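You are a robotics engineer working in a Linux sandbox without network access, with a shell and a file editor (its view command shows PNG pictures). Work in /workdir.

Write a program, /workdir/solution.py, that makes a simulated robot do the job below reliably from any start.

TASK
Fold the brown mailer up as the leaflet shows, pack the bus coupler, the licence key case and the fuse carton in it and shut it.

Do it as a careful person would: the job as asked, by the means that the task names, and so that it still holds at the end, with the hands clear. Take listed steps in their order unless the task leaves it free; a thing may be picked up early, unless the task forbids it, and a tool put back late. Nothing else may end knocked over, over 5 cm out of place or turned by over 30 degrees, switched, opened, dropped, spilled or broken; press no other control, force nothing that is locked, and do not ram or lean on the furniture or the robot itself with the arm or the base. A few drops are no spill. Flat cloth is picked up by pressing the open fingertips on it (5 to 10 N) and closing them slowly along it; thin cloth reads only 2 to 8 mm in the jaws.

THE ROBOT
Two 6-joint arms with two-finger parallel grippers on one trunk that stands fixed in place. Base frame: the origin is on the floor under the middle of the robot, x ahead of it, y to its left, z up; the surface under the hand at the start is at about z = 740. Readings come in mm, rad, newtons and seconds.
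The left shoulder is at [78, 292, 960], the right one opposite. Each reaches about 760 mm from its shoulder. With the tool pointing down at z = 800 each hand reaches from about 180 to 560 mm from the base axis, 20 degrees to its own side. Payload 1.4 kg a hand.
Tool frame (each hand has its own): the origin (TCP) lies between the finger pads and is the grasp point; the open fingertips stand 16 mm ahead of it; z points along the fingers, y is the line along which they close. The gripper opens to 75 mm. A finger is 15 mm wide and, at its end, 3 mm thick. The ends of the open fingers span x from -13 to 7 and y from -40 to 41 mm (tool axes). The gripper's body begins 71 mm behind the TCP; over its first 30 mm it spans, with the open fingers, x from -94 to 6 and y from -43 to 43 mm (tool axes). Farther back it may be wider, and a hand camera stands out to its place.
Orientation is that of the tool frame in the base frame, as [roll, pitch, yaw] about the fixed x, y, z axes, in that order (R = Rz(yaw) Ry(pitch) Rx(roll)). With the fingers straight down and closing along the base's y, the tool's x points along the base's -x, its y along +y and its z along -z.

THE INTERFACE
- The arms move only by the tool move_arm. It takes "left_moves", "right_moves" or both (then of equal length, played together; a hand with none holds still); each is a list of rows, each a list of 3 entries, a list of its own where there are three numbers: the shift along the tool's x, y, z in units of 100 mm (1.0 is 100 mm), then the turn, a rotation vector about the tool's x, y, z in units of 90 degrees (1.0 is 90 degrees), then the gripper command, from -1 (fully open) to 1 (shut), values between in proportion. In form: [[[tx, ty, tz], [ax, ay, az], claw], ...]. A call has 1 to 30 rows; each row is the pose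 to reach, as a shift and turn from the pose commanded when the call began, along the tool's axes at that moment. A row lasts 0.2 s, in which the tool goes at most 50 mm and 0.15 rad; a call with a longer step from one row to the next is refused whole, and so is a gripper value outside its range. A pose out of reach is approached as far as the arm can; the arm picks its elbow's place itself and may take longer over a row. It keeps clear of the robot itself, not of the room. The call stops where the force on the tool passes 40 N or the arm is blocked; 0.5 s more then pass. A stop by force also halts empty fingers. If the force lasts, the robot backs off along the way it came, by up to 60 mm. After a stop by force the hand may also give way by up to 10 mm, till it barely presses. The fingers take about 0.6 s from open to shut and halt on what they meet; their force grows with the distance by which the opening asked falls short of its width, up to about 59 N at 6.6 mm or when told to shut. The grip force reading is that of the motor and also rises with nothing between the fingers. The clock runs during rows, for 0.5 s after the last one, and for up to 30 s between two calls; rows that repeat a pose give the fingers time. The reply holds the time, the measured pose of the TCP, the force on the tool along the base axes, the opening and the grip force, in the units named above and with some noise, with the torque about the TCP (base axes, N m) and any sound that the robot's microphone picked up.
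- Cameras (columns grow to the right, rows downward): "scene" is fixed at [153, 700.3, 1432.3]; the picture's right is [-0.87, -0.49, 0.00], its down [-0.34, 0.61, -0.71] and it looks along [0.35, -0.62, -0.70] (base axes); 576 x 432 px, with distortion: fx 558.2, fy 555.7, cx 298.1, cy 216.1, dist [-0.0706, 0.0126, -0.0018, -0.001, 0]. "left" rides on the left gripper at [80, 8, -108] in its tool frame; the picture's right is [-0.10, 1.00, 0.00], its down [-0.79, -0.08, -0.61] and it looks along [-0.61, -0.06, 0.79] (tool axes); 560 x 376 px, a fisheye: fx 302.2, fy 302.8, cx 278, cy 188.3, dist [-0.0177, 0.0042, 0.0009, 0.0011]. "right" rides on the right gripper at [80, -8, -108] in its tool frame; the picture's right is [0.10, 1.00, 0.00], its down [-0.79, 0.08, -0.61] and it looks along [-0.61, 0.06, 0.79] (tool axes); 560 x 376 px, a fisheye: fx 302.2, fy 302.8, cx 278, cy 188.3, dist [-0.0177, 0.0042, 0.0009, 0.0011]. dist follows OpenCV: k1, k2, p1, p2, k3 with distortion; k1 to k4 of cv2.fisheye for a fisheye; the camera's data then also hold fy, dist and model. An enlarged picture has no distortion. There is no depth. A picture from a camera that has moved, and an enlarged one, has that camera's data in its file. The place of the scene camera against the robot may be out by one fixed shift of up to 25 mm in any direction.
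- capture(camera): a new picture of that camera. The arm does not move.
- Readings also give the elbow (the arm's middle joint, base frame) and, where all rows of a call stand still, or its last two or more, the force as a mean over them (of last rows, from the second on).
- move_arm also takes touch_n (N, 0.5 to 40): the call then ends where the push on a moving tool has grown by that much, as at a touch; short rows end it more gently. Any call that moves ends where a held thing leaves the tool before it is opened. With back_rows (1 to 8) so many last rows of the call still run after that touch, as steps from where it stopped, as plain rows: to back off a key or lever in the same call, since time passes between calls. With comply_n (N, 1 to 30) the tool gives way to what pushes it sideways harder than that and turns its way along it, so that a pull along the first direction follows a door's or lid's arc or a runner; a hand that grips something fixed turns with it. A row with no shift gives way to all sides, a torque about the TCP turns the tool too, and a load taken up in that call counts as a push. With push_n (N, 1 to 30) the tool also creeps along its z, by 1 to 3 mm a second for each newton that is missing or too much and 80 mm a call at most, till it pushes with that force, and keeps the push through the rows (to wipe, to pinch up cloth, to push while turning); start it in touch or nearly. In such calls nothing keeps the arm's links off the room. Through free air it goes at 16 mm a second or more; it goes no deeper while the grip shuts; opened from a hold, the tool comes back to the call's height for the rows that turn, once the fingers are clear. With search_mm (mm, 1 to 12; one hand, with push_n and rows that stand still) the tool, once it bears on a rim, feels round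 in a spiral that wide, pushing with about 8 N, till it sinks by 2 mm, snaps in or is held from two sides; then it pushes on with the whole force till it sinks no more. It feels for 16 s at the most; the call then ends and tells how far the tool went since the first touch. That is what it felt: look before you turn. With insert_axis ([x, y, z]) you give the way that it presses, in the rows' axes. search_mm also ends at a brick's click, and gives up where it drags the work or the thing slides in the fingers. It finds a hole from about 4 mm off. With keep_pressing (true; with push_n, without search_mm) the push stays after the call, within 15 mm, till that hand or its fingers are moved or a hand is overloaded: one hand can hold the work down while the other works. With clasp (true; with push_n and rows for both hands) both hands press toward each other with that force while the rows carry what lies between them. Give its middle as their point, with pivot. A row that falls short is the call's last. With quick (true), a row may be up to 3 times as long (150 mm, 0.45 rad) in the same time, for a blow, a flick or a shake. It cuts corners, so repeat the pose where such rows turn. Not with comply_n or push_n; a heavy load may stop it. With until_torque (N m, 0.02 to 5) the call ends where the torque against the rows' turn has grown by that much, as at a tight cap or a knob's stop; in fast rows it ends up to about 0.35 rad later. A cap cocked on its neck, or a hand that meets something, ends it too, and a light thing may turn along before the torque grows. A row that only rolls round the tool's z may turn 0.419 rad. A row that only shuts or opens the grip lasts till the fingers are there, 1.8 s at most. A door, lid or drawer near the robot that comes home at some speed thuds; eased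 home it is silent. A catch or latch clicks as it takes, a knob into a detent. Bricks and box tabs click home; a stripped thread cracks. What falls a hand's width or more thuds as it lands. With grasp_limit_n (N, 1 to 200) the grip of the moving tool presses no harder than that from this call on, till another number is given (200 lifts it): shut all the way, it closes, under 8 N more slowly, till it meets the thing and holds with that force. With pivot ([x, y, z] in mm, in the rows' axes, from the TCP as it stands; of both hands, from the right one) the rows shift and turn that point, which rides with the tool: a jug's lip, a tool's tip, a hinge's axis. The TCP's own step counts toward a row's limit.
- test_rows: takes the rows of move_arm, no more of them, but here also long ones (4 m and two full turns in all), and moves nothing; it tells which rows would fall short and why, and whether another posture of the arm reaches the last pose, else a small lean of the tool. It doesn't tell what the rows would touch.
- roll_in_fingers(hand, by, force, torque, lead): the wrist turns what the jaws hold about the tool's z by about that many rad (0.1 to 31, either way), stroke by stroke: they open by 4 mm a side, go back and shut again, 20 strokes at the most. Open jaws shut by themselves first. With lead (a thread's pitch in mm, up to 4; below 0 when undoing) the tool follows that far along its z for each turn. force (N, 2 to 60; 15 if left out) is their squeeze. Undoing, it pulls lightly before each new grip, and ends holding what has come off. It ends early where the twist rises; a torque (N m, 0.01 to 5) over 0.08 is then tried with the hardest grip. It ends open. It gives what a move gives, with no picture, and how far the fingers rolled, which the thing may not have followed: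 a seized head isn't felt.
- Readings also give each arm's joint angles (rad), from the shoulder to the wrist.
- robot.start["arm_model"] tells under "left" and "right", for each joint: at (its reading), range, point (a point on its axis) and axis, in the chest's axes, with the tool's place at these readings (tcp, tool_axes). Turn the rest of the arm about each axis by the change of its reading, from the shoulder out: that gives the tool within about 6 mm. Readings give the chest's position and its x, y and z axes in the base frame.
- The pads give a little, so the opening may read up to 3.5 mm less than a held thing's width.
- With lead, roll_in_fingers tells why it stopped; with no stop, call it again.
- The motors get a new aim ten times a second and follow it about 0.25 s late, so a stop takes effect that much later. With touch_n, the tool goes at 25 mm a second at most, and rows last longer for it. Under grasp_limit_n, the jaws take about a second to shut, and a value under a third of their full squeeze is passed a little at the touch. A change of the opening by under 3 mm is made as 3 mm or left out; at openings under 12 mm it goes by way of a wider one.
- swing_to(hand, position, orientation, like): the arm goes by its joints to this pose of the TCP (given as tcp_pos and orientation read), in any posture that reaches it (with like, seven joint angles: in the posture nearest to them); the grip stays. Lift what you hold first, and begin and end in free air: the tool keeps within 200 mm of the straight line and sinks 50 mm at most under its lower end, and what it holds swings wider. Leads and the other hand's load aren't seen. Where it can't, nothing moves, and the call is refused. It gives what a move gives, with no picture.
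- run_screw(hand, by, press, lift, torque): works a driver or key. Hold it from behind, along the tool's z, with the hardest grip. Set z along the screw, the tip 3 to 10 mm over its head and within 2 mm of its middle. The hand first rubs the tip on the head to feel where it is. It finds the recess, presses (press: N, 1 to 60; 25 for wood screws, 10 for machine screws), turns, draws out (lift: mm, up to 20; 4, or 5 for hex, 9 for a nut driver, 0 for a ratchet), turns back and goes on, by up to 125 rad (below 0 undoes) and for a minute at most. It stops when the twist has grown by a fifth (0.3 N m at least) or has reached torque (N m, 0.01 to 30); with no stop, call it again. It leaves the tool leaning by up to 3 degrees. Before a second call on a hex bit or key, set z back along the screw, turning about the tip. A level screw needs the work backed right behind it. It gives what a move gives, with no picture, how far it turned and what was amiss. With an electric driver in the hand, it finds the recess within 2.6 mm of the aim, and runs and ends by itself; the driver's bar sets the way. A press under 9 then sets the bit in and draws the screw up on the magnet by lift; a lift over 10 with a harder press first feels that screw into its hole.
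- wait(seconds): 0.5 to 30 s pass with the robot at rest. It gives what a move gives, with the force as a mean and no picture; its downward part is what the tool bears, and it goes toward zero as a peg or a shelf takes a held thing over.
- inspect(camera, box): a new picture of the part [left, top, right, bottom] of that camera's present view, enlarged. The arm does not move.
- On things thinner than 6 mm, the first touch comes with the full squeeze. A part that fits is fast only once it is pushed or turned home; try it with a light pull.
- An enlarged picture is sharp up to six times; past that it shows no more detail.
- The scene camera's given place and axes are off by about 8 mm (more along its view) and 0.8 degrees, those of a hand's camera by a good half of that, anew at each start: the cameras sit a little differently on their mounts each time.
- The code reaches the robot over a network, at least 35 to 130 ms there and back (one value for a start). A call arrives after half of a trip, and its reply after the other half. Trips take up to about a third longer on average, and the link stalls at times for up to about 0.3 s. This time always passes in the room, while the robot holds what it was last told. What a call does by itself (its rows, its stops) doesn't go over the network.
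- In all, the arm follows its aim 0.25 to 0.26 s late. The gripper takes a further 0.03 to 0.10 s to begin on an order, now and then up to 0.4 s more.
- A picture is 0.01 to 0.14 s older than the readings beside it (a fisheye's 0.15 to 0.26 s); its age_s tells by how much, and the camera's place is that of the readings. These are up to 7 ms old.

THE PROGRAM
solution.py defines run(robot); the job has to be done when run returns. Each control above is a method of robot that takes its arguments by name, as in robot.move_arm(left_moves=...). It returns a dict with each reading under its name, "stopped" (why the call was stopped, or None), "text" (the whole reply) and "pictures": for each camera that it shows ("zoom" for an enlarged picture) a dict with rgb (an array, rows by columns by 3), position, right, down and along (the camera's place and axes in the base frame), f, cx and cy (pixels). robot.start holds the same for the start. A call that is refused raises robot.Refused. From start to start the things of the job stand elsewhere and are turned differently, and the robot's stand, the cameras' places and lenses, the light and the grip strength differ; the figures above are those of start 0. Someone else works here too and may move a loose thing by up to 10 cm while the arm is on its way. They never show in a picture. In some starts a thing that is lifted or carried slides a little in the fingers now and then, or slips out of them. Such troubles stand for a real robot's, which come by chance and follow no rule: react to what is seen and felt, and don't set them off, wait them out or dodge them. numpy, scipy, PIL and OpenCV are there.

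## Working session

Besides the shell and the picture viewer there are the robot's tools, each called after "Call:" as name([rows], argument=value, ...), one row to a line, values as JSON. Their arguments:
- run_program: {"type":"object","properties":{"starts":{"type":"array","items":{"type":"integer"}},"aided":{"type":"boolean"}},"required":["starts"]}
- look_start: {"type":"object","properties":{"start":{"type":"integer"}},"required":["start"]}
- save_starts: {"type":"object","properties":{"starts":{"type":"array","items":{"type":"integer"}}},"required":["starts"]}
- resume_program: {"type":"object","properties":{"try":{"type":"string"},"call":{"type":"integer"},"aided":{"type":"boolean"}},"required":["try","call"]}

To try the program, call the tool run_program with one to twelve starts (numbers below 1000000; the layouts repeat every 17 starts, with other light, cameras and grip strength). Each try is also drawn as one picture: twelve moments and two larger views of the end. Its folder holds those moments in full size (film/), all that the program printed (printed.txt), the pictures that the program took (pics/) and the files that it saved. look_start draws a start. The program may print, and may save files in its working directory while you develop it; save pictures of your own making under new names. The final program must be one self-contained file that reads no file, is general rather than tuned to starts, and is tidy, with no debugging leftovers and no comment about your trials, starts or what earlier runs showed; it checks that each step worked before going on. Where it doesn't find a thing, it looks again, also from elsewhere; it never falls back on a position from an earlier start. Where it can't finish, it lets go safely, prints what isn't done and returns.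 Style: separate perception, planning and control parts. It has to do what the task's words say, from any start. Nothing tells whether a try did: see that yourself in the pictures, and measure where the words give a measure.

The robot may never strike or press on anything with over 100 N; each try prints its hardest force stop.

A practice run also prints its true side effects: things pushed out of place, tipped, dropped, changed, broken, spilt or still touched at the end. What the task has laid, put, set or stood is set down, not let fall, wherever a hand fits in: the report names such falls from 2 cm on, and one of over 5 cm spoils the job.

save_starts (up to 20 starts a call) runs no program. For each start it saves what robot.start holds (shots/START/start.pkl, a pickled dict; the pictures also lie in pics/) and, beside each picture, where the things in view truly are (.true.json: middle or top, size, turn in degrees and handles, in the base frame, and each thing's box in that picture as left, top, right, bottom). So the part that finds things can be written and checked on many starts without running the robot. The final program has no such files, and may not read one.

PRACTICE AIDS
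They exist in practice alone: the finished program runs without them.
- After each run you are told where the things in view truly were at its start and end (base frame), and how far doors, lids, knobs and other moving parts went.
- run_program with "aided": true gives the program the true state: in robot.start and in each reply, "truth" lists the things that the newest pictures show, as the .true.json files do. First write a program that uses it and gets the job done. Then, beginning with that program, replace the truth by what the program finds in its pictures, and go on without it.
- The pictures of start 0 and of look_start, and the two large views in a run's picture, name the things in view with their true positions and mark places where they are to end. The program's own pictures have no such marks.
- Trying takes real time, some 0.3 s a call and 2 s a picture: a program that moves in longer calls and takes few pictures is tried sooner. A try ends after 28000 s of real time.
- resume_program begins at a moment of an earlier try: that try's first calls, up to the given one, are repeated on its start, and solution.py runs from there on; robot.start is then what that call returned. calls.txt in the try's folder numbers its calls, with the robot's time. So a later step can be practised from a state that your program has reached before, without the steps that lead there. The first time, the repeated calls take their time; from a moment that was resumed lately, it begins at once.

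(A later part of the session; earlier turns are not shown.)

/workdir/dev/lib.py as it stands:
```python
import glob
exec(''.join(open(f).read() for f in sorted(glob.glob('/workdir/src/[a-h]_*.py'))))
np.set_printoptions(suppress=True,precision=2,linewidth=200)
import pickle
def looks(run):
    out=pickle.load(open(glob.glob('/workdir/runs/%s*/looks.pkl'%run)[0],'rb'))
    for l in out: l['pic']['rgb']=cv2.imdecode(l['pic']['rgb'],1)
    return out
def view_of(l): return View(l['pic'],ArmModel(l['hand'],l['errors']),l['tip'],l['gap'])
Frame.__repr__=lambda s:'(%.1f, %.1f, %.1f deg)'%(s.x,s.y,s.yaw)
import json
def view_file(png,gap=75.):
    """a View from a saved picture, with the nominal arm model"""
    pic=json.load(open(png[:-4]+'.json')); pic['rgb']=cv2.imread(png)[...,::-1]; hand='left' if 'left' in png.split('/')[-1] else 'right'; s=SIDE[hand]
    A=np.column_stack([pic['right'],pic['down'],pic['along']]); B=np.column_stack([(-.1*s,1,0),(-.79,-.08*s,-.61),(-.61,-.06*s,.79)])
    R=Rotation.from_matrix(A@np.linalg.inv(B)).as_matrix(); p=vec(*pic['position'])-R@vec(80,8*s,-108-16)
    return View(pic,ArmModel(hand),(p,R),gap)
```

```bash
cd /workdir; cat src/a_base.py src/b_arm.py; cat src/h_main.py
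```

```text
"""Folds a roll-end mailer from its flat blank, packs three things in it and shuts it.

Parts: geometry, models of arm and mailer, perception, planning, control, and the job.
Lengths are in mm and angles in degrees, except for joint angles.
"""
from collections import namedtuple
from contextlib import contextmanager, suppress
from itertools import product

import cv2
import numpy as np
from scipy.ndimage import gaussian_filter, map_coordinates
from scipy.spatial import cKDTree
from scipy.spatial.transform import Rotation

HANDS = ("left", "right")
SIDE = {"left": 1, "right": -1}
OTHER = {"left": "right", "right": "left"}
TABLE_Z = 740.0


class Failure(Exception):
    """A step of the job could not be done."""


# ======================================================================================
# Geometry
# ======================================================================================

def vec(*values):
    return np.array(values, float)


def sind(angle):
    return np.sin(np.radians(angle))


def cosd(angle):
    return np.cos(np.radians(angle))


def rot_x(angle):
    c, s = cosd(angle), sind(angle)
    return np.array([[1, 0, 0], [0, c, -s], [0, s, c]])


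def rot_y(angle):
    c, s = cosd(angle), sind(angle)
    return np.array([[c, 0, s], [0, 1, 0], [-s, 0, c]])


def rot_z(angle):
    c, s = cosd(angle), sind(angle)
    return np.array([[c, -s, 0], [s, c, 0], [0, 0, 1]])


def from_rotvec(w):
    return cv2.Rodrigues(np.asarray(w, float))[0]


def to_rotvec(R):
    return Rotation.from_matrix(R).as_rotvec()


def wrap(angle, period=360.0):
    return (angle + period / 2) % period - period / 2


def ramp(values, zero, one):
    return np.clip((values - zero) / (one - zero), 0, 1)


def distances(points, others):
    """For each point, how far the nearest of the others is, seen from above."""
    return cKDTree(others[:, :2]).query(points[..., :2])[0]


DOWN = np.diag([-1.0, 1.0, -1.0])

# The point between the fingertips, the tool's axes, the opening, and the force (N) to exert there.
Pose = namedtuple("Pose", "p R gap force", defaults=(0.0, np.zeros(3)))


def tool_axes(lean_x=0.0, lean_y=0.0, spin=0.0):
    """Fingers down, turned by spin about the vertical, the hand leaning toward +x and +y."""
    return rot_x(-lean_y) @ rot_y(lean_x) @ rot_z(spin) @ DOWN


class Frame:
    """A place and a heading on the table."""

    def __init__(self, x, y, yaw):
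        self.x, self.y, self.yaw = float(x), float(y), float(wrap(yaw))
        self.origin = vec(x, y, TABLE_Z)
        self.R = rot_z(yaw)

    def turned(self, angle):
        return Frame(self.x, self.y, self.yaw + angle)

    def near(self, other, distance, angle):
        return np.linalg.norm(self.origin - other.origin) < distance and abs(wrap(self.yaw - other.yaw)) < angle

    def to_world(self, points):
        return self.origin + np.asarray(points, float) @ self.R.T

    def to_local(self, points):
        return (np.asarray(points, float) - self.origin) @ self.R

    def pose(self, x, y, z, axes, gap=0.0, force=(0, 0, 0)):
        return Pose(self.to_world((x, y, z)), self.R @ axes, gap, self.R @ force)


WORLD = Frame(0, 0, 0)


# ======================================================================================
# Model of an arm
# ======================================================================================

JOINT_MIN = vec(-2.583, -1.536, 0.035, -1.536, 0.035, -2.059)
JOINT_MAX = vec(3.019, 2.059, 3.054, 1.536, 3.107, 2.059)
JOINT_STIFFNESS = 1000 * vec(80, 80, 80, 10, 10, 10)
UPPER_ARM = 264.0
FOREARM = vec(245, 0, 60)
WRIST_LINK = 74.0
TCP_TO_TIP = 16.0
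WRIST_TO_TIP = vec(44, 0, 166.3 + TCP_TO_TIP)
MAX_GAP = 75.0
HAND_BALLS = np.array([(-14, 0, -45, 42), (-45, 0, -95, 68), (-44, 0, -165, 50), (80, 0, -124, 32)], float)
TRUNK_CORNER = vec(162, 895)


def shoulder(hand):
    return vec(60, 300 * SIDE[hand], 960)


def forward(hand, q):
    """Fingertip point and tool axes at the joint angles q."""
    s, a = SIDE[hand], np.degrees(q)
    R = rot_z(-s * a[0])
    p = shoulder(hand) + R @ vec(20, 0, 0)
    R = R @ rot_y(a[1])
    p = p + R @ vec(0, 0, UPPER_ARM)
    R = R @ rot_y(a[2] - 90)
    p = p + R @ FOREARM
    R = R @ rot_y(a[3] - 90)
    p = p - R[:, 2] * WRIST_LINK
    R = R @ rot_x(s * (a[4] - 90)) @ rot_z(s * a[5]) @ DOWN
    return p + R @ WRIST_TO_TIP, R


def inverse(hand, p, R):
    """Joint angles for a fingertip pose, and the margin to the limits (negative: out of reach)."""
    s = SIDE[hand]
    wrist = p - R @ WRIST_TO_TIP - shoulder(hand)
    yaw = np.arctan2(wrist[1], wrist[0])
    M = rot_z(-np.degrees(yaw)) @ R @ DOWN
    pitch = np.arctan2(M[0, 2], M[2, 2])
    roll = -np.arcsin(np.clip(M[1, 2], -1, 1))
    spin = np.arctan2(M[1, 0], M[1, 1])
    out = np.hypot(wrist[0], wrist[1]) - 20 + WRIST_LINK * np.sin(pitch)
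    up = wrist[2] + WRIST_LINK * np.cos(pitch)
    reach, lower = np.hypot(out, up), np.linalg.norm(FOREARM)
    bend = np.arccos(np.clip((reach**2 - UPPER_ARM**2 - lower**2) / (2 * UPPER_ARM * lower), -1, 1))
    q2 = np.arctan2(out, up) - np.arctan2(lower * np.sin(bend), UPPER_ARM + lower * np.cos(bend))
    q3 = bend + np.arctan2(FOREARM[2], FOREARM[0])
    q = vec(-s * yaw, q2, q3, pitch - q2 - q3 + np.pi, np.pi / 2 + s * roll, s * spin)
    return q, min(np.min(q - JOINT_MIN), np.min(JOINT_MAX - q), (UPPER_ARM + lower - reach) / 100)


def give(hand, q):
    """How far each joint yields (rad) per newton at the fingertips."""
    tip = forward(hand, q)[0]
    levers = np.array([(forward(hand, q + 1e-4 * unit)[0] - tip) / 1e-4 for unit in np.eye(6)])
    return levers / JOINT_STIFFNESS[:, None]


def gripper_corners(pose):
    """The corners of the two fingers and of the palm."""
    corners = ((6, 0, 0), (-7, 3, 0), (6, 0, 69), (6, 24, 69), (-94, 24, 69), (-94, 0, 69))
    fingers = [[(x, s * (pose.gap / 2 + out), -up) for x, out, up in corners] for s in (1, -1)]
    palm = list(product((6, -94), (-43, 43), (-75, -110)))
    return [pose.p + np.array(body) @ pose.R.T for body in (*fingers, palm)]


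def hand_clearance(pose, points):
    """How far a hand with its camera stays from some points and from the robot's trunk."""
    centres = pose.p + HAND_BALLS[:, :3] @ pose.R.T
    to_trunk = np.linalg.norm(np.maximum(centres[:, ::2] - TRUNK_CORNER, 0), axis=1)
    return np.min(np.minimum(to_trunk, cKDTree(points).query(centres)[0]) - HAND_BALLS[:, 3])


class ArmModel:
    """How an arm and its camera truly lie against their readings.

    The errors are six joint offsets, a shift of the shoulder, and a shift and a turn of the camera.
    """
    SPREAD = vec(0.5, 0.3, 0.6, 2.5, 2.5, 3.0, 7, 3, 2, 4, 4, 5, 0.35, 0.35, 0.35)
    USUAL = vec(0, 0, 0.5, 0, 0, 0, 0, 0, 0, 0, 0, 0, 0, 0, 0)

    def __init__(self, hand, errors=None):
        self.hand = hand
        self.errors = self.USUAL.copy() if errors is None else errors

    def true_tip(self, p, R):
        q, _ = inverse(self.hand, p, R)
        p, R = forward(self.hand, q + np.radians(self.errors[:6]))
        return p + self.errors[6:9], R

    def joints_for(self, pose):
        """The joint angles to command for a true pose and its force, and their margin."""
        q, margin = inverse(self.hand, pose.p - self.errors[6:9], pose.R)
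        if pose.force.any():
            q = q + give(self.hand, q) @ pose.force
        q = q - np.radians(self.errors[:6])
        return q, min(margin, inverse(self.hand, *forward(self.hand, q))[1], *(q - JOINT_MIN), *(JOINT_MAX - q))

    def reaches(self, pose, margin=0.06):
        return self.joints_for(pose)[1] > margin

    def eased(self, pose):
        """The pose with the hand turned by as little as it takes for the arm to reach it, if a little will do."""
        axes = (*np.eye(3), *-np.eye(3))
        turns = (from_rotvec(np.radians(angle) * axis) for angle in range(0, 17, 4) for axis in axes)
        trials = (pose._replace(R=turn @ pose.R) for turn in turns)
        return next((trial for trial in trials if self.reaches(trial, 0.04)), pose)

    def true_camera(self, tip, camera):
        """True place and axes of the camera, from those read and the fingertip pose read."""
        p, R = self.true_tip(*tip)
        place = tip[1].T @ (camera[0] - tip[0]) + self.errors[9:12]
        return p + R @ place, R @ from_rotvec(np.radians(self.errors[12:])) @ tip[1].T @ camera[1]



STAGES = {
    "finding the blank and making room for it": Job.make_room,
    "raising the back and the front wall": Job.raise_ends,
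    "turning the ears in": Job.turn_in_ears,
    "rolling the side walls over": Job.roll_sides,
    "packing the things": Job.pack_things,
    "folding the wings and the tuck flap": Job.fold_flaps,
    "shutting the lid": Job.shut,
}


def run(robot):
    job = Job(robot)
    for done, stage in enumerate(STAGES.values()):
        try:
            stage(job)
        except Failure as failure:
            job.let_go()
            print(f"Gave up: {failure}. Not done: {'; '.join(list(STAGES)[done:])}.")
            return
    print("The mailer is folded, packed and shut.")
```

```bash
cd /workdir; cat src/f_control.py; sed -n 315,445p src/g_job.py
```

```text
# ======================================================================================
# Control
# ======================================================================================

class Stopped(Failure):
    """A move could not be made as it was planned."""


class Slipped(Stopped):
    """The jaws closed in on what they held."""


class Arms:
    """Moves the fingertips along paths that are given in true coordinates."""
    ROWS_PER_CALL = 30

    def __init__(self, robot):
        self.robot = robot
        self.reply = robot.start
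        self.models = {hand: ArmModel(hand) for hand in HANDS}
        self.sent = {hand: self.read_tip(hand) for hand in HANDS}
        self.aims = {hand: self.tip(hand) for hand in HANDS}
        self.heard = ""

    def adopt(self, models):
        self.models = models
        self.aims = {hand: Pose(*models[hand].true_tip(*self.sent[hand]), self.aims[hand].gap) for hand in HANDS}

    def read_tip(self, hand):
        R = Rotation.from_euler("xyz", self.reply[hand + "_orientation"]).as_matrix()
        return vec(*self.reply[hand + "_tcp_pos"]) + TCP_TO_TIP * R[:, 2], R

    def opening(self, hand):
        return float(np.clip(self.reply[hand + "_gripper_width"], 0, MAX_GAP))

    def grip_force(self, hand):
        return self.reply[hand + "_grip_force"]

    def tip(self, hand):
        """Where the fingertips are."""
        return Pose(*self.models[hand].true_tip(*self.read_tip(hand)), self.opening(hand))

    def push(self, hand):
        """The force that the fingertips exert, judged by how far the joints have yielded."""
        q = inverse(hand, *self.read_tip(hand))[0]
        return np.linalg.lstsq(give(hand, q), inverse(hand, *self.sent[hand])[0] - q, rcond=None)[0]

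    def look(self, hand):
        picture = self.robot.capture(camera=hand)["pictures"][hand]
        return View(picture, self.models[hand], self.read_tip(hand), self.opening(hand))

    def wait(self, seconds):
        self.reply = self.robot.wait(seconds=seconds)

    def move(self, step=30.0, turn=7.0, rest=0, squeeze=None, **paths):
        """Straight through the poses given for each hand, by step mm and turn degrees a row."""
        paths = {hand: [self.models[hand].eased(pose) for pose in ([path] if isinstance(path, Pose) else path)]
                 for hand, path in paths.items()}
        options = {"grasp_limit_n": squeeze} if squeeze else {}
        self._play({hand: self._subdivide(hand, path, step, turn) for hand, path in paths.items()}, rest, **options)
        self.aims.update({hand: path[-1] for hand, path in paths.items()})

    def swing(self, rest=0, **goals):
        """To a pose by the joints: for long ways through free air."""
        rows, goals = {}, {hand: self.models[hand].eased(goal) for hand, goal in goals.items()}
        for hand, goal in goals.items():
            start, end = inverse(hand, *self.sent[hand])[0], self._joints(hand, goal)
            fine = [forward(hand, q) for q in np.linspace(start, end, 21)]
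            longest = max(max(np.linalg.norm(a[0] - b[0]) / 38, np.linalg.norm(to_rotvec(a[1].T @ b[1])) / 0.135)
                          for a, b in zip(fine, fine[1:]))
            count = max(1, int(np.ceil(20 * longest)))
            rows[hand] = [Pose(*forward(hand, q), goal.gap) for q in np.linspace(start, end, count + 1)[1:]]
        self._play(rows, rest)
        self.aims.update(goals)

    def insist(self, hand, path, **options):
        """A move in which the jaws are meant to close in on what they hold; the other hand keeps its hold."""
        hold = self.aims[OTHER[hand]]
        try:
            self.move(**options, **{hand: path})
        except Slipped:
            self.move(**options, **{hand: path if isinstance(path, Pose) else path[-1], OTHER[hand]: hold})

    def follow(self, hand, path, limit=25.0):
        """Along a path against a load: each pose is commanded beyond itself by what the fingertips lagged so far."""
        lead = np.zeros(3)
        for pose in path:
            self.insist(hand, shifted(pose, lead), step=10)
            lead = lead + pose.p - self.tip(hand).p
            lead = lead * limit / max(limit, np.linalg.norm(lead))

    def _joints(self, hand, pose):
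        q, margin = self.models[hand].joints_for(pose)
        if margin < 0.015:
            raise Stopped(f"the {hand} hand does not reach {np.round(pose.p)}")
        return q

    def _subdivide(self, hand, path, step, turn):
        rows, start = [], self.aims[hand]
        for end in path:
            w = to_rotvec(start.R.T @ end.R)
            first, last = (forward(hand, self._joints(hand, pose)) for pose in (start, end))
            count = int(np.ceil(max(np.linalg.norm(last[0] - first[0]) / step,
                                    np.degrees(np.linalg.norm(to_rotvec(first[1].T @ last[1]))) / turn, 1)))
            for t in np.arange(1, count + 1) / count:
                pose = Pose(start.p + t * (end.p - start.p), start.R @ from_rotvec(t * w),
                            start.gap + t * (end.gap - start.gap), start.force + t * (end.force - start.force))
                rows.append(Pose(*forward(hand, self._joints(hand, pose)), pose.gap))
            start = end
        return rows

    def _play(self, rows, rest, **options):
        count = max(len(path) for path in rows.values()) + rest
        rows = {hand: path + path[-1:] * (count - len(path)) for hand, path in rows.items()}
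        for first in range(0, count, self.ROWS_PER_CALL):
            part = {hand: path[first:first + self.ROWS_PER_CALL] for hand, path in rows.items()}
            moves = {hand + "_moves": [self._row(hand, pose) for pose in path] for hand, path in part.items()}
            try:
                self.reply = self.robot.move_arm(**moves, **options)
            except self.robot.Refused as refusal:
                raise Stopped(f"a move was refused: {refusal}") from refusal
            self.heard += self.reply["text"]
            self.sent.update({hand: path[-1][:2] for hand, path in part.items()})
            if self.reply["stopped"] or "out of reach" in self.reply["text"]:
                self.sent = {hand: self.read_tip(hand) for hand in HANDS}
                self.adopt(self.models)
                reason = self.reply["stopped"] or "a pose was out of reach"
                raise (Slipped if "left the tool" in reason else Stopped)(reason)

    def _row(self, hand, pose):
        p, R = self.sent[hand]
        shift = R.T @ (pose.p - TCP_TO_TIP * pose.R[:, 2] - p + TCP_TO_TIP * R[:, 2])
        claw = float(np.clip(1 - 2 * pose.gap / MAX_GAP, -1, 1))
        return [(shift / 100).tolist(), (to_rotvec(R.T @ pose.R) / (np.pi / 2)).tolist(), claw]

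        self.lift_off("right")
        self.go_home("right")

    def raise_front(self):
        """The front wall is too short to be dragged up; tipping the blank by its lid lets the fingertips under it."""
        arms, work = self.arms, self.box.turned(-90)
        along = -20 if work.x > 372 else 22
        wall = Flap("right", work, BASE_X, WALL, 2 * EAR_Y, along)
        before_lid, hold = work.pose(-20, 10, 185, tool_axes(-25)), work.pose(along - 5, 24, CARD, tool_axes(-10))
        arms.swing(right=wall.at(WALL + 60, 80, 50))
        arms.move(left=[*round_lid(work), before_lid], right=wall.at(WALL + 18, 8, 62))
        arms.move(step=14, left=work.pose(-20, 150, 185, tool_axes(-25)))
        arms.move(step=15, right=wall.at(WALL - 24, 7, 62))
        arms.move(step=14, left=before_lid)
        arms.move(left=[work.pose(-45, 10, 100, tool_axes(-10)), raised(hold, 15)])
        arms.move(step=10, left=[hold, pressing(hold, 25)])
        arms.move(step=10, right=wall.around(52, 12, 62, 4))
        self.crease(wall, ((55, 90, 140), (62, 45, 55)), 20, 150, 54)
        arms.move(right=[wall.at(70, 60, 40), wall.at(130, 130, 20)])
        self.go_home("right")
        arms.move(step=15, left=[arms.tip("left"), raised(hold, 12)])
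        arms.move(left=[work.pose(-45, 10, 100, tool_axes(-10)), *reversed(round_lid(work))])
        self.go_home("left")

    def grip_front(self, hand, along):
        arms, box = self.arms, self.box
        arms.move(**{hand: [front_grip(hand, box, 14, along, 110, 60), front_grip(hand, box, 14, along, 46, 60)]})
        arms.move(step=4, rest=2, squeeze=200, **{hand: front_grip(hand, box, 2, along, 46, 0)})
        if arms.opening(hand) < 0.8:
            raise Stopped("the jaws missed the front wall")
        self.holder = hand

    def slide_mailer(self, along):
        """The hand that holds the front wall slides the mailer to its place and holds it down there."""
        hand, goal = self.holder, self.route.ahead
        self.arms.move(turn=4, **{hand: [front_grip(hand, frame, 2, along, 46, 0, 2) for frame in way(self.box, goal)]})
        self.arms.move(step=10, **{hand: front_grip(hand, goal, 2, along, 46, 0, 15)})
        self.box = goal
        self.observe(OTHER[hand])

    def hold_front(self, hand, along=40):
        if self.holder == hand and self.box.near(self.route.ahead, 20, 7):
            return
        self.leave_front()
        self.arms.swing(**{hand: front_grip(hand, self.box, 20, along + 100, 160, 60)})
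        self.grip_front(hand, along)
        if self.box.near(self.route.ahead, 16, 6):
            self.arms.move(step=10, **{hand: front_grip(hand, self.box, 2, along, 46, 0, 15)})
        else:
            self.slide_mailer(along)

    def leave_front(self):
        hand, self.holder = self.holder, None
        if hand:
            tip = self.arms.tip(hand)
            along, box = SIDE[hand] * self.box.to_local(tip.p)[1], self.box
            self.arms.move(step=10, **{hand: tip._replace(gap=0.0)})
            self.arms.move(step=3, rest=2, **{hand: shifted(tip, -8 * box.R[:, 0])._replace(gap=45.0)})
            self.arms.move(**{hand: [front_grip(hand, box, 10, along, 115, 45),
                                     front_grip(hand, box, 20, along + 100, 160, 45)]})
            self.go_home(hand)

    def centre_mailer(self, hand):
        """Leaves the mailer free and in its place."""
        if not self.box.near(self.route.ahead, 28, 10):
            self.hold_front(hand)
        self.leave_front()

    def turn_ahead(self):
        """The left hand reaches round the lid for the standing front wall and turns the mailer by it."""
        for _ in range(3):
            if self.box.near(self.route.ahead, 120, 45):
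                return
            with self.guarded("turning the mailer"):
                self.arms.move(left=round_lid(self.box.turned(-90)))
                self.grip_front("left", 0)
                self.slide_mailer(0)
            if self.holder is None:
                self.observe("right")
        raise Failure("the mailer could not be turned to face ahead")

    def fold_ears(self, hand):
        self.hold_front(OTHER[hand])
        for end, ear in zip((1, -1), ears_of(hand)):
            if not self.is_folded(ear):
                self.fold_ear(hand, end)
        self.go_home(hand)

    def fold_ear(self, hand, end):
        arms, ear = self.arms, Ear(hand, self.box, end, 75 if end > 0 else 88)
        start = shifted(ear.behind(0), (24 if end > 0 else -16) * self.box.R[:, 0])
        outside = shifted(start, 50 * SIDE[hand] * self.box.R[:, 1])
        arms.swing(**{hand: raised(outside, 70)})
        arms.move(**{hand: [outside, start]})
        arms.move(step=10, **{hand: [ear.behind(a) for a in range(0, 151, 10)]})
        arms.wait(6)
        arms.move(step=8, **{hand: [ear.behind(a, ramp(a, 85, 145)) for a in range(140, 59, -10)]})
        arms.move(**{hand: backed_off(ear.behind(60, 0), 70)})

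    def fold_side(self, hand):
        self.hold_front(OTHER[hand])
        self.straighten_back(hand)
        outer, top, inner = (self.angles[f"{hand} {part}"] for part in ("outer", "top", "inner"))
        if top + inner > 150 and self.is_folded(f"{hand} outer"):
            self.come_from_side(hand, wall_pinch(hand, self.box, 36, 50, out=78))
        else:
            if top + inner < (18 if outer < 28 else 45):
                self.raise_side(hand)
            else:
                if outer < 28:
                    self.crease_side(hand)
                path = [behind_side(hand, self.box, angle) for angle in np.linspace(max(outer - 8, 28), 90, 5)]
                self.come_from_side(hand, path[0])
                self.arms.move(step=8, **{hand: path[1:]})
            self.arms.insist(hand, roll_path(hand, self.box), step=7, turn=4.5)
        self.lock_side(hand)
        self.go_home(hand)

    def come_from_side(self, hand, pose):
        before = backed_off(pose, 80)
        self.arms.swing(**{hand: raised(shifted(before, 80 * SIDE[hand] * self.box.R[:, 1]), 40)})
        self.arms.move(step=20, **{hand: [before, pose]})

    def straighten_back(self, hand):
        """The side wall's top only gets over the ears when the back wall is nearly upright.

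        A crease sticks where it is left, within some degrees, so a nudge will do.
        """
        for top in (92, 94, 96) if self.is_folded(f"{OTHER[hand]} outer") else (98, 102, 108):
            if self.angles["back"] > 81:
                return
```

```bash
cd /workdir; cat src/d_vision.py
```

```text
# ======================================================================================
# Perception
# ======================================================================================

class View:
    """A picture of a hand camera: where the camera was, and what its colours tell."""

    def __init__(self, picture, model, tip, gap):
        self.hand, self.tip = model.hand, tip
        axes = np.column_stack([picture["right"], picture["down"], picture["along"]])
        self.read = vec(*picture["position"]), Rotation.from_matrix(axes).as_matrix()
        self.p, self.R = model.true_camera(tip, self.read)
        self.focal = vec(picture["f"], picture["fy"])
        self.centre = vec(picture["cx"], picture["cy"])
        self.bend = [*picture["dist"][::-1], 1.0]
        self.height, self.width = picture["rgb"].shape[:2]
        gripper = silhouette(self, gripper_corners(Pose(*model.true_tip(*tip), gap)))
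        self._sort_colours(picture["rgb"], gripper)
        self.hidden = self._robot_parts(gripper)
        self.evidence = ((2 * self.card - 1) * (1 - self.hidden)).astype(np.float32)

    def _sort_colours(self, rgb, gripper):
        """The gripper's dark grey body in the lower part of the picture tells what is neutral."""
        smooth = gaussian_filter(rgb.astype(np.float32), (0.6, 0.6, 0)) + 4
        body = smooth[-100:-4][gripper[-100:-4] > 0]
        body = body[body.sum(axis=1) <= np.percentile(body.sum(axis=1), 80)]
        self.rgb = smooth / np.exp(np.median(np.log(body / body[:, 1:2]), axis=0)).astype(np.float32)
        log = np.log(self.rgb)
        self.red, self.yellow = log[..., 0] - log[..., 1], log[..., 1] - log[..., 2]
        self.table = ramp(self.red, -0.03, -0.1) * ramp(self.yellow, 0.04, 0.12) * ramp(self.red, -0.36, -0.28)
        light = self.rgb.mean(axis=2)
        self.light = light / np.average(light, weights=self.table + 1e-3)
        self.card = (ramp(self.red, 0.0, 0.09) * ramp(self.yellow, 0.08, 0.16) * ramp(self.yellow, 0.75, 0.55)
                     * ramp(self.light, 0.22, 0.38))
        self.pale = (ramp(self.red, -0.16, -0.08) * ramp(self.red, 0.12, 0.08) * ramp(self.yellow, 0.4, 0.25)
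                     * ramp(self.light, 1.2, 1.4))
        self.tints = {"green": ramp(self.red, -0.28, -0.42) * ramp(self.yellow, 0.15, 0.3),
                      "blue": ramp(self.red + self.yellow, -0.3, -0.6),
                      "yellow": ramp(self.yellow, 0.45, 0.75) * ramp(self.red, -0.15, 0.0),
                      "grey": ramp(np.abs(self.red + 0.03), 0.15, 0.1) * ramp(np.abs(self.yellow + 0.05), 0.18, 0.13)}

    def _robot_parts(self, gripper):
        """Grey patches that reach in from the picture's rim and are dark or lie where the gripper is."""
        grey = (self.tints["grey"] > 0.5) & ((self.light < 0.72) | (cv2.dilate(gripper, np.ones((21, 21))) > 0))
        grey = cv2.morphologyEx(grey.astype(np.uint8), cv2.MORPH_OPEN, np.ones((5, 5)))
        patches = cv2.connectedComponents(cv2.dilate(grey, np.ones((7, 7))))[1]
        at_rim = np.concatenate([patches[0], patches[-1], patches[:, 0], patches[:, -1]])
        return np.isin(patches, at_rim[at_rim > 0]).astype(np.float32)

    def project(self, points, camera=None):
        p, R = camera or (self.p, self.R)
        q = (np.asarray(points) - p) @ R
        radius = np.hypot(q[..., 0], q[..., 1]) + 1e-9
        angle = np.minimum(np.arctan2(radius, q[..., 2]), 1.5)
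        return self.centre + self.focal * q[..., :2] * (angle * np.polyval(self.bend, angle**2) / radius)[..., None]

    def shows(self, pixels, margin=4):
        return np.all((pixels >= margin) & (pixels < vec(self.width, self.height) - margin - 1), axis=-1)

    @staticmethod
    def sample(image, pixels, order=1):
        return map_coordinates(image, [pixels[..., 1], pixels[..., 0]], order=order, mode="nearest")


def silhouette(view, bodies):
    """The pixels that some convex bodies cover."""
    mask = np.zeros((view.height, view.width), np.uint8)
    for points in bodies:
        cv2.fillConvexPoly(mask, cv2.convexHull(np.round(16 * view.project(points)).astype(np.int32)), 1, shift=4)
    return mask


class TableMap:
    """A grid over the table: rows along x, columns along y."""

    def __init__(self, cell, x_range=(0, 900), y_range=(-620, 620)):
        self.cell = cell
        x, y = np.meshgrid(np.arange(*x_range, cell), np.arange(*y_range, cell), indexing="ij")
        self.points = np.stack([x, y, np.full(x.shape, TABLE_Z)], axis=-1)

    @classmethod
    def around(cls, place):
        return cls(2.0, (place.x - 130, place.x + 130), (place.y - 130, place.y + 130))

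    def paint(self, view, image, height=0.0):
        """A layer of a picture laid on the table, and which cells the picture shows."""
        pixels = view.project(self.points + vec(0, 0, height))
        steep = np.linalg.norm(self.points - view.p, axis=-1) < 2.2 * (view.p[2] - TABLE_Z)
        seen = steep & view.shows(pixels) & (view.sample(view.hidden, pixels, 0) == 0)
        return view.sample(image, pixels), seen

    def mosaic(self, views, layer, height):
        """A layer of several pictures laid on the table; those taken from most nearly above count most."""
        total, weights = 0.0, 1e-9
        for view in views:
            values, seen = self.paint(view, layer(view), height)
            weight = seen / (1 + (np.linalg.norm(self.points[..., :2] - view.p[:2], axis=-1) / 150)**6)
            total, weights = total + weight * values, weights + weight
        return total / weights


def find_thing(name, views, grid, floor=0.0):
    """Where a thing lies: the best match of its size, its tint and its pale label. None if nothing matches.

    A thing that has turned over shows no label, so its size has to match better; grey alone counts only on bare table.
    """
    thing = THINGS[name]
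    tints = [grid.mosaic(views, lambda view: view.tints[tint], floor + THING_HEIGHT / 2) for tint in thing.tints]
    label = grid.mosaic(views, lambda view: view.pale, floor + THING_HEIGHT / 2)
    table = grid.mosaic(views, lambda view: view.table, floor)
    body = cv2.morphologyEx(np.max([*tints, label], axis=0), cv2.MORPH_CLOSE, np.ones(2 * [int(15 / grid.cell)]))
    offsets = TableMap(grid.cell, (-60, 61), (-60, 61)).points
    best = (0.6, None)
    for yaw in range(-90, 90, 4):
        beyond = np.max(np.abs(offsets @ rot_z(yaw))[..., :2] - (thing.length / 2, thing.width / 2), axis=-1)
        top, around = ramp(beyond, 3, -3), ramp(beyond, 0, 9) * ramp(beyond, 18, 15)
        distinct = np.maximum(ramp(mean_under(tints[0], top), 0.02, 0.07),
                              ramp(mean_under(tints[-1], top) * mean_under(table, around), 0.4, 0.55))
        labelled = ramp(mean_under(label, top), 0.01, 0.04)
        score = (mean_under(body, top) - mean_under(body, around)) * distinct * (0.77 + 0.23 * labelled)
        at = np.unravel_index(np.argmax(score), score.shape)
        if score[at] > best[0]:
            best = score[at], Frame(*grid.points[at][:2], yaw)
    return best[1]


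def mean_under(image, shape):
    return cv2.filter2D(image, -1, shape / shape.sum(), borderType=cv2.BORDER_CONSTANT)


def bare_share(view, points):
    """The share of some points at which the picture shows bare table."""
    pixels = view.project(points)
    shown = view.shows(pixels) & (view.sample(view.hidden, pixels, 0) == 0)
    return view.sample(view.table, pixels)[shown].sum() / max(shown.sum(), 1)


class Room:
    """The table's front edge, and what stands on the table apart from the flat blank and the things to pack."""

    def __init__(self, views, blank, things):
        grid = TableMap(4.0)
        table, seen = np.array([grid.paint(view, view.table) for view in views]).transpose(1, 0, 2, 3)
        bare = np.max(table * seen, axis=0) > 0.5
        self.edge = grid.points[np.argmax(bare.sum(axis=1) > 40), 0, 0]
        taken = cv2.morphologyEx((seen.any(axis=0) & ~bare).astype(np.uint8), cv2.MORPH_OPEN, np.ones((3, 3)))
        points = grid.points[(taken > 0) & (grid.points[..., 0] > self.edge + 12)]
        known = np.vstack([*placed_plates(blank, {}), *(thing_rim(*thing) for thing in things.items())])
        self.standing = points[~on_blank(blank.to_local(points)) & (distances(points, known) > 16)] + vec(0, 0, 45)


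def search_blank(views):
    """The rough place of the flat blank: the best match of its shape to the card in the pictures."""
    grid = TableMap(8.0)
    evidence = np.zeros(grid.points.shape[:2], np.float32)
    for view in views:
        card, seen = grid.paint(view, view.card)
        evidence += seen * (2 * card - 1)
    offsets = TableMap(grid.cell, (-328, 329), (-328, 329)).points
    best = (-np.inf, None)
    for yaw in range(0, 360, 4):
        local = (offsets @ rot_z(yaw))[..., :2]
        shape = on_blank(local.reshape(-1, 2)).reshape(local.shape[:2]).astype(np.float32)
        score = cv2.filter2D(evidence, -1, 2 * shape - cv2.dilate(shape, np.ones((9, 9))),
                             borderType=cv2.BORDER_CONSTANT)
        at = np.unravel_index(np.argmax(score), score.shape)
        if score[at] > best[0]:
            best = score[at], Frame(*grid.points[at][:2], yaw)
    return best[1]


def find_rim(view, pixels, outward, reach):
    """Near each pixel, the place where card ends in the outward direction, and whether it does."""
    steps = np.arange(-reach - 2, reach + 2.01, 0.5)
    lines = pixels[:, None] + steps[None, :, None] * outward[:, None]
    card = view.sample(view.card, lines)
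    drop = edge = card[:, :-8] - card[:, 8:]
    if reach <= 4:
        red = view.sample(view.rgb[..., 0], lines)
        edge = (red[:, 3:-5] - red[:, 5:-3]) * (drop > 0.3)
    rows, at = np.arange(len(pixels)), np.clip(np.argmax(edge, axis=1), 1, edge.shape[1] - 2)
    before, peak, after = edge[rows, at - 1], edge[rows, at], edge[rows, at + 1]
    shift = steps[4:-4][at] + 0.5 * np.clip((before - after) / (2 * (before - 2 * peak + after) - 1e-9), -1, 1)
    found = pixels + shift[:, None] * outward
    return found, view.shows(found) & (drop[rows, at] > 0.4) & (view.sample(view.hidden, found, 0) == 0)


def pixel_normals(view, points, normals, camera=None):
    """Pixels of points on level rims, and the direction across the rim at each."""
    pixels = view.project(points, camera)
    along = view.project(points + np.cross((0, 0, 1), normals), camera) - pixels
    across = along[:, ::-1] * (1, -1) / (np.linalg.norm(along, axis=1, keepdims=True) + 1e-9)
    return pixels, across * np.sign(np.sum(across * (view.project(points + normals, camera) - pixels), 1))[:, None]


def robust_step(residuals, size, scale, damping):
    """One Gauss-Newton step from zero that gives little weight to residuals beyond scale."""
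    r = residuals(np.zeros(size))
    J = np.column_stack([(residuals(0.1 * unit) - r) / 0.1 for unit in np.eye(size)])
    weights = 1 / (1 + (r / scale)**2)
    return -np.linalg.solve(J.T @ (J * weights[:, None]) + damping * np.eye(size), J.T @ (weights * r))


Sighting = namedtuple("Sighting", "hand tip read p R")


def sight_blank(view, guess):
    """The camera's place and axes in the frame of the flat blank; None if its outline doesn't fit."""
    points, normals = BLANK_RIM
    p, R = guess.to_local(view.p), guess.R.T @ view.R
    for reach in (30, 24, 16, 10, 6, 4, 3, 3):
        pixels, across = pixel_normals(view, points, normals, (p, R))
        found, good = find_rim(view, pixels, across, reach)
        if good.sum() < 60:
            return None

        def misses(x):
            camera = p + x[:3], from_rotvec(x[3:] / 200) @ R
            return np.sum((view.project(points[good], camera) - found[good]) * across[good], axis=1)

        for _ in range(4):
            x = robust_step(misses, 6, max(0.5, reach / 4), 0.3 if reach > 6 else 0.02)
            p, R = p + x[:3], from_rotvec(x[3:] / 200) @ R
    close = np.sum(np.abs(misses(np.zeros(6))) < 0.7)
    open_to_view = np.sum(view.shows(pixels) & (view.sample(view.hidden, pixels, 0) == 0))
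    return Sighting(view.hand, view.tip, view.read, p, R) if close > max(70, 0.55 * open_to_view) else None


def blank_frame(view, sighting):
    """Where the blank lies by one picture."""
    R = view.R @ sighting.R.T
    yaw = np.degrees(np.arctan2(R[1, 0] - R[0, 1], R[0, 0] + R[1, 1]))
    return Frame(*(view.p - R @ sighting.p)[:2], yaw)


def all_agree(sightings, models, frame):
    """Whether all sightings show the blank in the same place."""
    return all(np.linalg.norm(frame.to_world(seen.p) - models[seen.hand].true_camera(seen.tip, seen.read)[0]) < 10
               for seen in sightings)


def cover(views, box, angles):
    """By how many pixels card outweighs other things within the mailer's silhouette."""
    plates = placed_plates(box, angles)
    return sum(cv2.sumElems(view.evidence * silhouette(view, plates))[0] for view in views)


def rim_pixels(view, box, angles):
    """The pixels of the plates' points, the direction across the rim at each, and which the robot doesn't hide."""
    pixels = view.project(np.vstack(placed_plates(box, angles)))
    along = view.project(np.vstack(placed_plates(box, angles, 1.0))) - pixels
    across = along[:, ::-1] * (1, -1) / (np.linalg.norm(along, axis=1, keepdims=True) + 1e-9)
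    return pixels, across, view.shows(pixels) & (view.sample(view.hidden, pixels, 0) == 0) & across.any(axis=1)


def outline_marks(view, box, angles, reach):
    """The plates' points that lie on the silhouette and in view; the way out there; where card ends, and if it does."""
    mask = silhouette(view, placed_plates(box, angles))
    pixels, across, shown = rim_pixels(view, box, angles)
    side = view.sample(mask, pixels - 1.8 * across, 0).astype(int) - view.sample(mask, pixels + 1.8 * across, 0)
    index = np.flatnonzero((side != 0) & shown)
    outward = (side[:, None] * across)[index]
    return index, outward, *find_rim(view, pixels[index], outward, reach)


def fit_outline(views, box, angles, creases):
    """The mailer's frame and the angles of some creases by its outline, and the share of the outline that fits."""
    def unpack(x):
        return (Frame(box.x + x[0], box.y + x[1], box.yaw + x[2] / 2),
                {**angles, **{name: angles[name] + change for name, change in zip(creases, x[3:])}})

    def misses(x, marks):
        points = np.vstack(placed_plates(*unpack(x)))
        return np.concatenate([np.sum((view.project(points[index]) - found) * outward, axis=1)[good]
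                               for view, (index, outward, found, good) in zip(views, marks)])

    x = np.zeros(3 + len(creases))
    for reach in (16, 12, 8, 5, 5):
        marks = [outline_marks(view, *unpack(x), reach) for view in views]
        for _ in range(2):
            x = x + robust_step(lambda step: np.append(misses(x + step, marks), (x + step) / 3), len(x), reach / 4, 0.5)
    return *unpack(x), np.sum(np.abs(misses(x, marks)) < 3) / max(40, sum(len(index) for index, *_ in marks))


def unobstructed(view, box, angles, points):
    """Which of some points no panel hides from the camera."""
    eye, points, free = box.to_local(view.p), box.to_local(points), np.ones(len(points), bool)
    for name, (R, t) in fold(angles).items():
        start, rays = (eye - t) @ R, (points - eye) @ R
        share = (CARD / 2 - start[2]) / (rays[:, 2] + 1e-9)
        in_front = (share > 0) & ((1 - share) * np.linalg.norm(rays, axis=1) > 6)
        free &= ~(in_front & inside(PANELS[name].outline, start + share[:, None] * rays))
    return free


def rim_contrast(views, box, angles, flap):
    """How sharply the brightness changes across the free rim of a flap; this also shows against other card."""
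    rim, steps = free_rim(flap), []
    for view in views:
        pixels, across, shown = (values[rim] for values in rim_pixels(view, box, angles))
        shown &= unobstructed(view, box, angles, np.vstack(placed_plates(box, angles))[rim])
        line = np.log([view.sample(view.light, pixels + offset * across) for offset in np.arange(-2.5, 3)])
        steps += list(np.minimum(np.abs(line[3:] - line[:3]).max(axis=0), 0.2)[shown])
    return np.sum(steps) / (len(steps) + 15)


def nearby_frames(box, shifts, turns):
    return [Frame(box.x + dx, box.y + dy, box.yaw + turn) for dx, dy, turn in product(shifts, shifts, turns)]


def likeliest_angle(views, box, angles, crease):
    """A large panel is told by the silhouette; a small flap also by its rim, as it often lies before other card."""
    def score(angle):
        trial = {**angles, crease: angle}
        contrast = rim_contrast(views, box, trial, crease) if crease in SMALL_FLAPS else 0.0
        return cover(views, box, trial) + 20000 * contrast - 3 * abs(angle - angles[crease])

    return max(possible_angles(crease), key=score)


def read_mailer(views, box, guesses, creases):
    """The mailer's frame, its angles and the share of its outline that fits, from guesses at the angles."""
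    small, large = ([name for name in PANELS if name in creases and (name in SMALL_FLAPS) == kind] for kind in (1, 0))
    angles = dict(max(guesses, key=lambda guess: cover(views, box, guess)))
    for shift, turn in ((10, 3), (4, 1.5)):
        frames = nearby_frames(box, (0, -shift, shift), (0, -turn, turn))
        box = max(frames, key=lambda frame: cover(views, frame, angles))
        for name in large:
            angles[name] = likeliest_angle(views, box, angles, name)
    box, angles, _ = fit_outline(views, box, angles, large)
    for name in small:
        angles[name] = likeliest_angle(views, box, angles, name)
    return fit_outline(views, box, angles, large + small)


def search_mailer(views, box, angles):
    """The rough frame of a mailer that has been moved."""
    for shifts, turns in ((range(-120, 121, 30), (0, -20, 20)), ((0, -15, 15), range(-24, 25, 6))):
        box = max(nearby_frames(box, shifts, turns), key=lambda frame: cover(views, frame, angles))
    return box


def lies_inside(name, views, box, floor):
    """Whether a thing's tints show on top of what the mailer holds."""
    x, y = np.meshgrid(np.arange(-40, 41, 2.0), np.arange(-66, 67, 2.0))
    points = box.to_world(np.stack([x, y, np.full(x.shape, floor + THING_HEIGHT)], axis=-1))
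    return any(view.sample(sum(view.tints[tint] for tint in THINGS[name].tints) * (1 - view.hidden),
                           view.project(points)).mean() > 0.08 for view in views)


def calibrate(groups, frames, touches):
    """The arm models and blank frames that explain what was seen and felt.

    There is one group of sightings for each frame; a touch is a hand, its pose read and the true height.
    """
    count = len(ArmModel.SPREAD)

    def unpack(x):
        models = {hand: ArmModel(hand, ArmModel.USUAL + ArmModel.SPREAD * x[i * count:(i + 1) * count])
                  for i, hand in enumerate(HANDS)}
        moves = x[2 * count:].reshape(-1, 3)
        return models, [Frame(f.x + m[0], f.y + m[1], f.yaw + m[2]) for f, m in zip(frames, moves)]

    def misses(x):
        models, placed = unpack(x)
        result = [x[:2 * count], [(models[hand].true_tip(*tip)[0][2] - z) / 0.6 for hand, tip, z in touches]]
        for group, frame in zip(groups, placed):
            for seen in group:
                p, R = models[seen.hand].true_camera(seen.tip, seen.read)
                turn = to_rotvec(frame.R @ seen.R @ R.T)
                result += [(frame.to_world(seen.p) - p + np.cross(turn, 200 * R[:, 2])) / 0.7, np.degrees(turn) / 0.15]
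        return np.concatenate(result)

    x = np.zeros(2 * count + 3 * len(frames))
    for scale in (100, 100, 4, 3):
        x = x + robust_step(lambda step: misses(x + step), len(x), scale, 1e-4)
    return unpack(x)
```

```bash
cd /workdir; cat runs/106_start164/printed.txt; sed -n 305,400p runs/106_start164/calls.txt | cut -c1-200; ls runs/106_start164/pics | tail -50 | tr '\n' ' '; cat dev/s9.py dev/s10.py dev/final.sh; cat tmp/mc.py
```

```text
Letting go while packing the bus coupler: stopped in row 1 (right hand): the held thing left the tool; the commanded pose is now the measured one
Letting go while packing the bus coupler: stopped in row 1 (right hand): the force on the tool passed its limit at 40 N (the readings are from after the stop); the commanded pose is now the measured one
Letting go while packing the bus coupler: the jaws did not close on its sides
The mailer is folded, packed and shut.
305 673.4 s move_arm
306 675.5 s move_arm
307 676.9 s move_arm
308 680.7 s move_arm
309 680.8 s capture
310 683.0 s move_arm
311 683.1 s capture
312 684.9 s move_arm
313 685.0 s capture
314 687.4 s move_arm
315 692.1 s move_arm
316 692.2 s capture
317 692.3 s capture
318 694.1 s move_arm
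319 694.2 s capture
320 694.3 s capture
321 696.1 s move_arm
322 696.2 s capture
323 696.3 s capture
324 699.5 s move_arm
325 704.5 s move_arm
326 704.5 s capture
327 706.5 s move_arm
328 706.6 s capture
329 707.6 s move_arm
330 708.6 s move_arm
331 709.6 s move_arm
332 709.7 s capture
333 713.2 s move_arm
334 715.0 s move_arm
335 716.3 s move_arm
336 717.9 s move_arm
337 720.1 s move_arm
338 722.3 s move_arm
339 726.1 s move_arm
340 726.1 s capture
341 728.3 s move_arm
342 728.4 s capture
343 730.2 s move_arm
344 730.3 s capture
345 732.7 s move_arm
346 737.4 s move_arm
347 737.5 s capture
348 737.6 s capture
349 739.4 s move_arm
350 739.5 s capture
351 739.6 s capture
352 741.4 s move_arm
353 741.5 s capture
354 741.6 s capture
355 744.8 s move_arm
356 749.7 s move_arm
357 749.8 s capture
358 751.8 s move_arm
359 751.9 s capture
360 752.9 s move_arm
361 753.9 s move_arm
362 754.9 s move_arm
363 754.9 s capture
364 760.6 s move_arm
365 762.0 s move_arm
366 763.2 s move_arm
367 764.8 s move_arm
368 767.0 s move_arm
369 769.0 s move_arm
370 772.8 s move_arm
371 772.9 s capture
372 775.1 s move_arm
373 775.1 s capture
374 777.0 s move_arm
375 777.0 s capture
376 779.5 s move_arm
377 784.1 s move_arm
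378 784.1 s capture
379 784.2 s capture
380 786.1 s move_arm
381 786.2 s capture
382 786.3 s capture
383 788.1 s move_arm
384 788.2 s capture
385 788.3 s capture
386 791.5 s move_arm
387 796.4 s move_arm
388 796.5 s capture
389 798.5 s move_arm
390 798.6 s capture
391 799.6 s move_arm
392 800.6 s move_arm
393 801.5 s move_arm
394 801.6 s capture
395 805.0 s move_arm
396 806.8 s move_arm
397 808.6 s move_arm
398 811.3 s move_arm
399 812.9 s move_arm
400 814.4 s move_arm
454_right.json 454_right.png 456_right.json 456_right.png 458_right.json 458_right.png 461_right.json 461_right.png 464_right.json 464_right.png 466_right.json 466_right.png 471_right.json 471_right.png 482_right.json 482_right.png 484_right.json 484_right.png 486_right.json 486_right.png 489_left.json 489_left.png 491_left.json 491_left.png 495_left.json 495_left.png 507_left.json 507_left.png 509_left.json 509_left.png 511_left.json 511_left.png 547_right.json 547_right.png 549_right.json 549_right.png 551_right.json 551_right.png 570_left.json 570_left.png 572_left.json 572_left.png 574_left.json 574_left.png 607_right.json 607_right.png 609_right.json 609_right.png 611_right.json 611_right.png def script(job,spy):
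    job.learn_arms(); job.look_round(); set_gauge(); log(job.room.edge,job.route,job.things); checkpoint('a')
    a=job.arms
    for hand in HANDS:
      for y in (130,266,400):
        a.swing(**{hand:over_thing(hand,Frame(240,SIDE[hand]*y,0))})
        for x in (170,180,190,200,215,230):
            place=Frame(x,SIDE[hand]*y,0); m=a.models[hand]
            try: path=a._subdivide(hand,[m.eased(p) for p in (over_thing(hand,place),tow_pose(hand,place,45),tow_pose(hand,place,11,3.5))],30,7)
            except Stopped as e: log(hand,x,y,e); continue
            r=spy.test_rows(**{hand+'_moves':[a._row(hand,p) for p in path]})
            log(hand,x,y,len(path),r['text'][:170].replace('\n',' '))
      job.go_home(hand)
def script(job,spy):
    a=job.arms
    job.box=Frame(401,-3,-1)
    for h in HANDS:
        job.angles.update({h+' outer':90,h+' top':90,h+' inner':90,**{e:90 for e in ears_of(h)}})
    job.angles.update(back=85,front=87)
    del job.things['bus coupler']
    job.find_things('licence key case'); log(job.things)
    for hand in HANDS:
        y=130 if hand=='left' else 266
        a.swing(**{hand:over_thing(hand,Frame(240,SIDE[hand]*y,0))})
        for x in (175,182,190,200):
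            place=Frame(x,SIDE[hand]*y,0); m=a.models[hand]
            path=a._subdivide(hand,[m.eased(p) for p in (over_thing(hand,place),tow_pose(hand,place,45),tow_pose(hand,place,11,3.5))],30,7)
            r=spy.test_rows(**{hand+'_moves':[a._row(hand,p) for p in path]})
            log(hand,x,y,len(path),r['text'][:130].replace('\n',' '))
        job.go_home(hand)
    job.observe('right')
    job.pack('licence key case'); log('done')
#!/bin/bash
cd /workdir; python3 - <<'P'
import glob
parts=[open(f).read().strip('\n') for f in sorted(glob.glob('/workdir/src/[a-h]_*.py'))]
s='\n\n\n'.join(parts)+'\n'
compile(s,'s','exec'); open('/workdir/solution.py','w').write(s)
print(len(s.split('\n')),'lines;',sum(len(l)>120 for l in s.split('\n')),'long')
P
exec(open('/workdir/dev/lib.py').read())
_h=open('/workdir/dev/hook.py').read(); exec(_h[_h.index('def pack('):_h.index('def run(')])
rng=np.random.default_rng(0); seen={}
for f in sorted(glob.glob('/workdir/runs/0[89]*/cp_roll_sides.pkl')+glob.glob('/workdir/runs/1*/cp_roll_sides.pkl'))[::-1]:
    s=int(f.split('start')[1].split('/')[0])%17
    if s not in seen: seen[s]=f
print(sorted(seen)); from collections import Counter; C=Counter(); bad=[]
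for s,f in sorted(seen.items()):
    J=unpack(pickle.load(open(f,'rb'))[1]); M=J.mailer_points(); way_=np.vstack([M,J.room.standing])
    for name,pl in J.things.items():
        for k in range(10):
            a=rng.uniform(0,360); r=rng.uniform(60,100); p=Frame(pl.x+r*cosd(a),pl.y+r*sind(a),pl.yaw+rng.uniform(-20,20))
            rim=thing_rim(name,p); flat=lambda P:P*(1,1,0)
            if rim[:,0].min()<J.room.edge+10 or distances(flat(rim),flat(way_)).min()<10: continue
            h=nearer_hand(p); m=J.arms.models[h]; C['all']+=1
            if choose_grip(m,p,way_): C['grip']+=1; continue
            ps=[m.eased(q) for q in (over_thing(h,p),tow_pose(h,p,45),tow_pose(h,p,11,3.5))]
            reach=min(m.joints_for(q)[1] for q in ps); cm=min(np.min(cKDTree(M).query(q.p+HAND_BALLS[:,:3]@q.R.T)[0]-HAND_BALLS[:,3]) for q in ps); cs=min(np.min(cKDTree(J.room.standing).query(q.p+HAND_BALLS[:,:3]@q.R.T)[0]-HAND_BALLS[:,3]) for q in ps)
            k='reach' if reach<0.015 else 'mailer' if cm<-5 else 'standing' if cs<-15 else 'tow'; C[k]+=1
            if k!='tow': bad.append((s,k,round(p.x),round(p.y),round(reach,2),round(cm),round(cs)))
print(C); print(bad)
```

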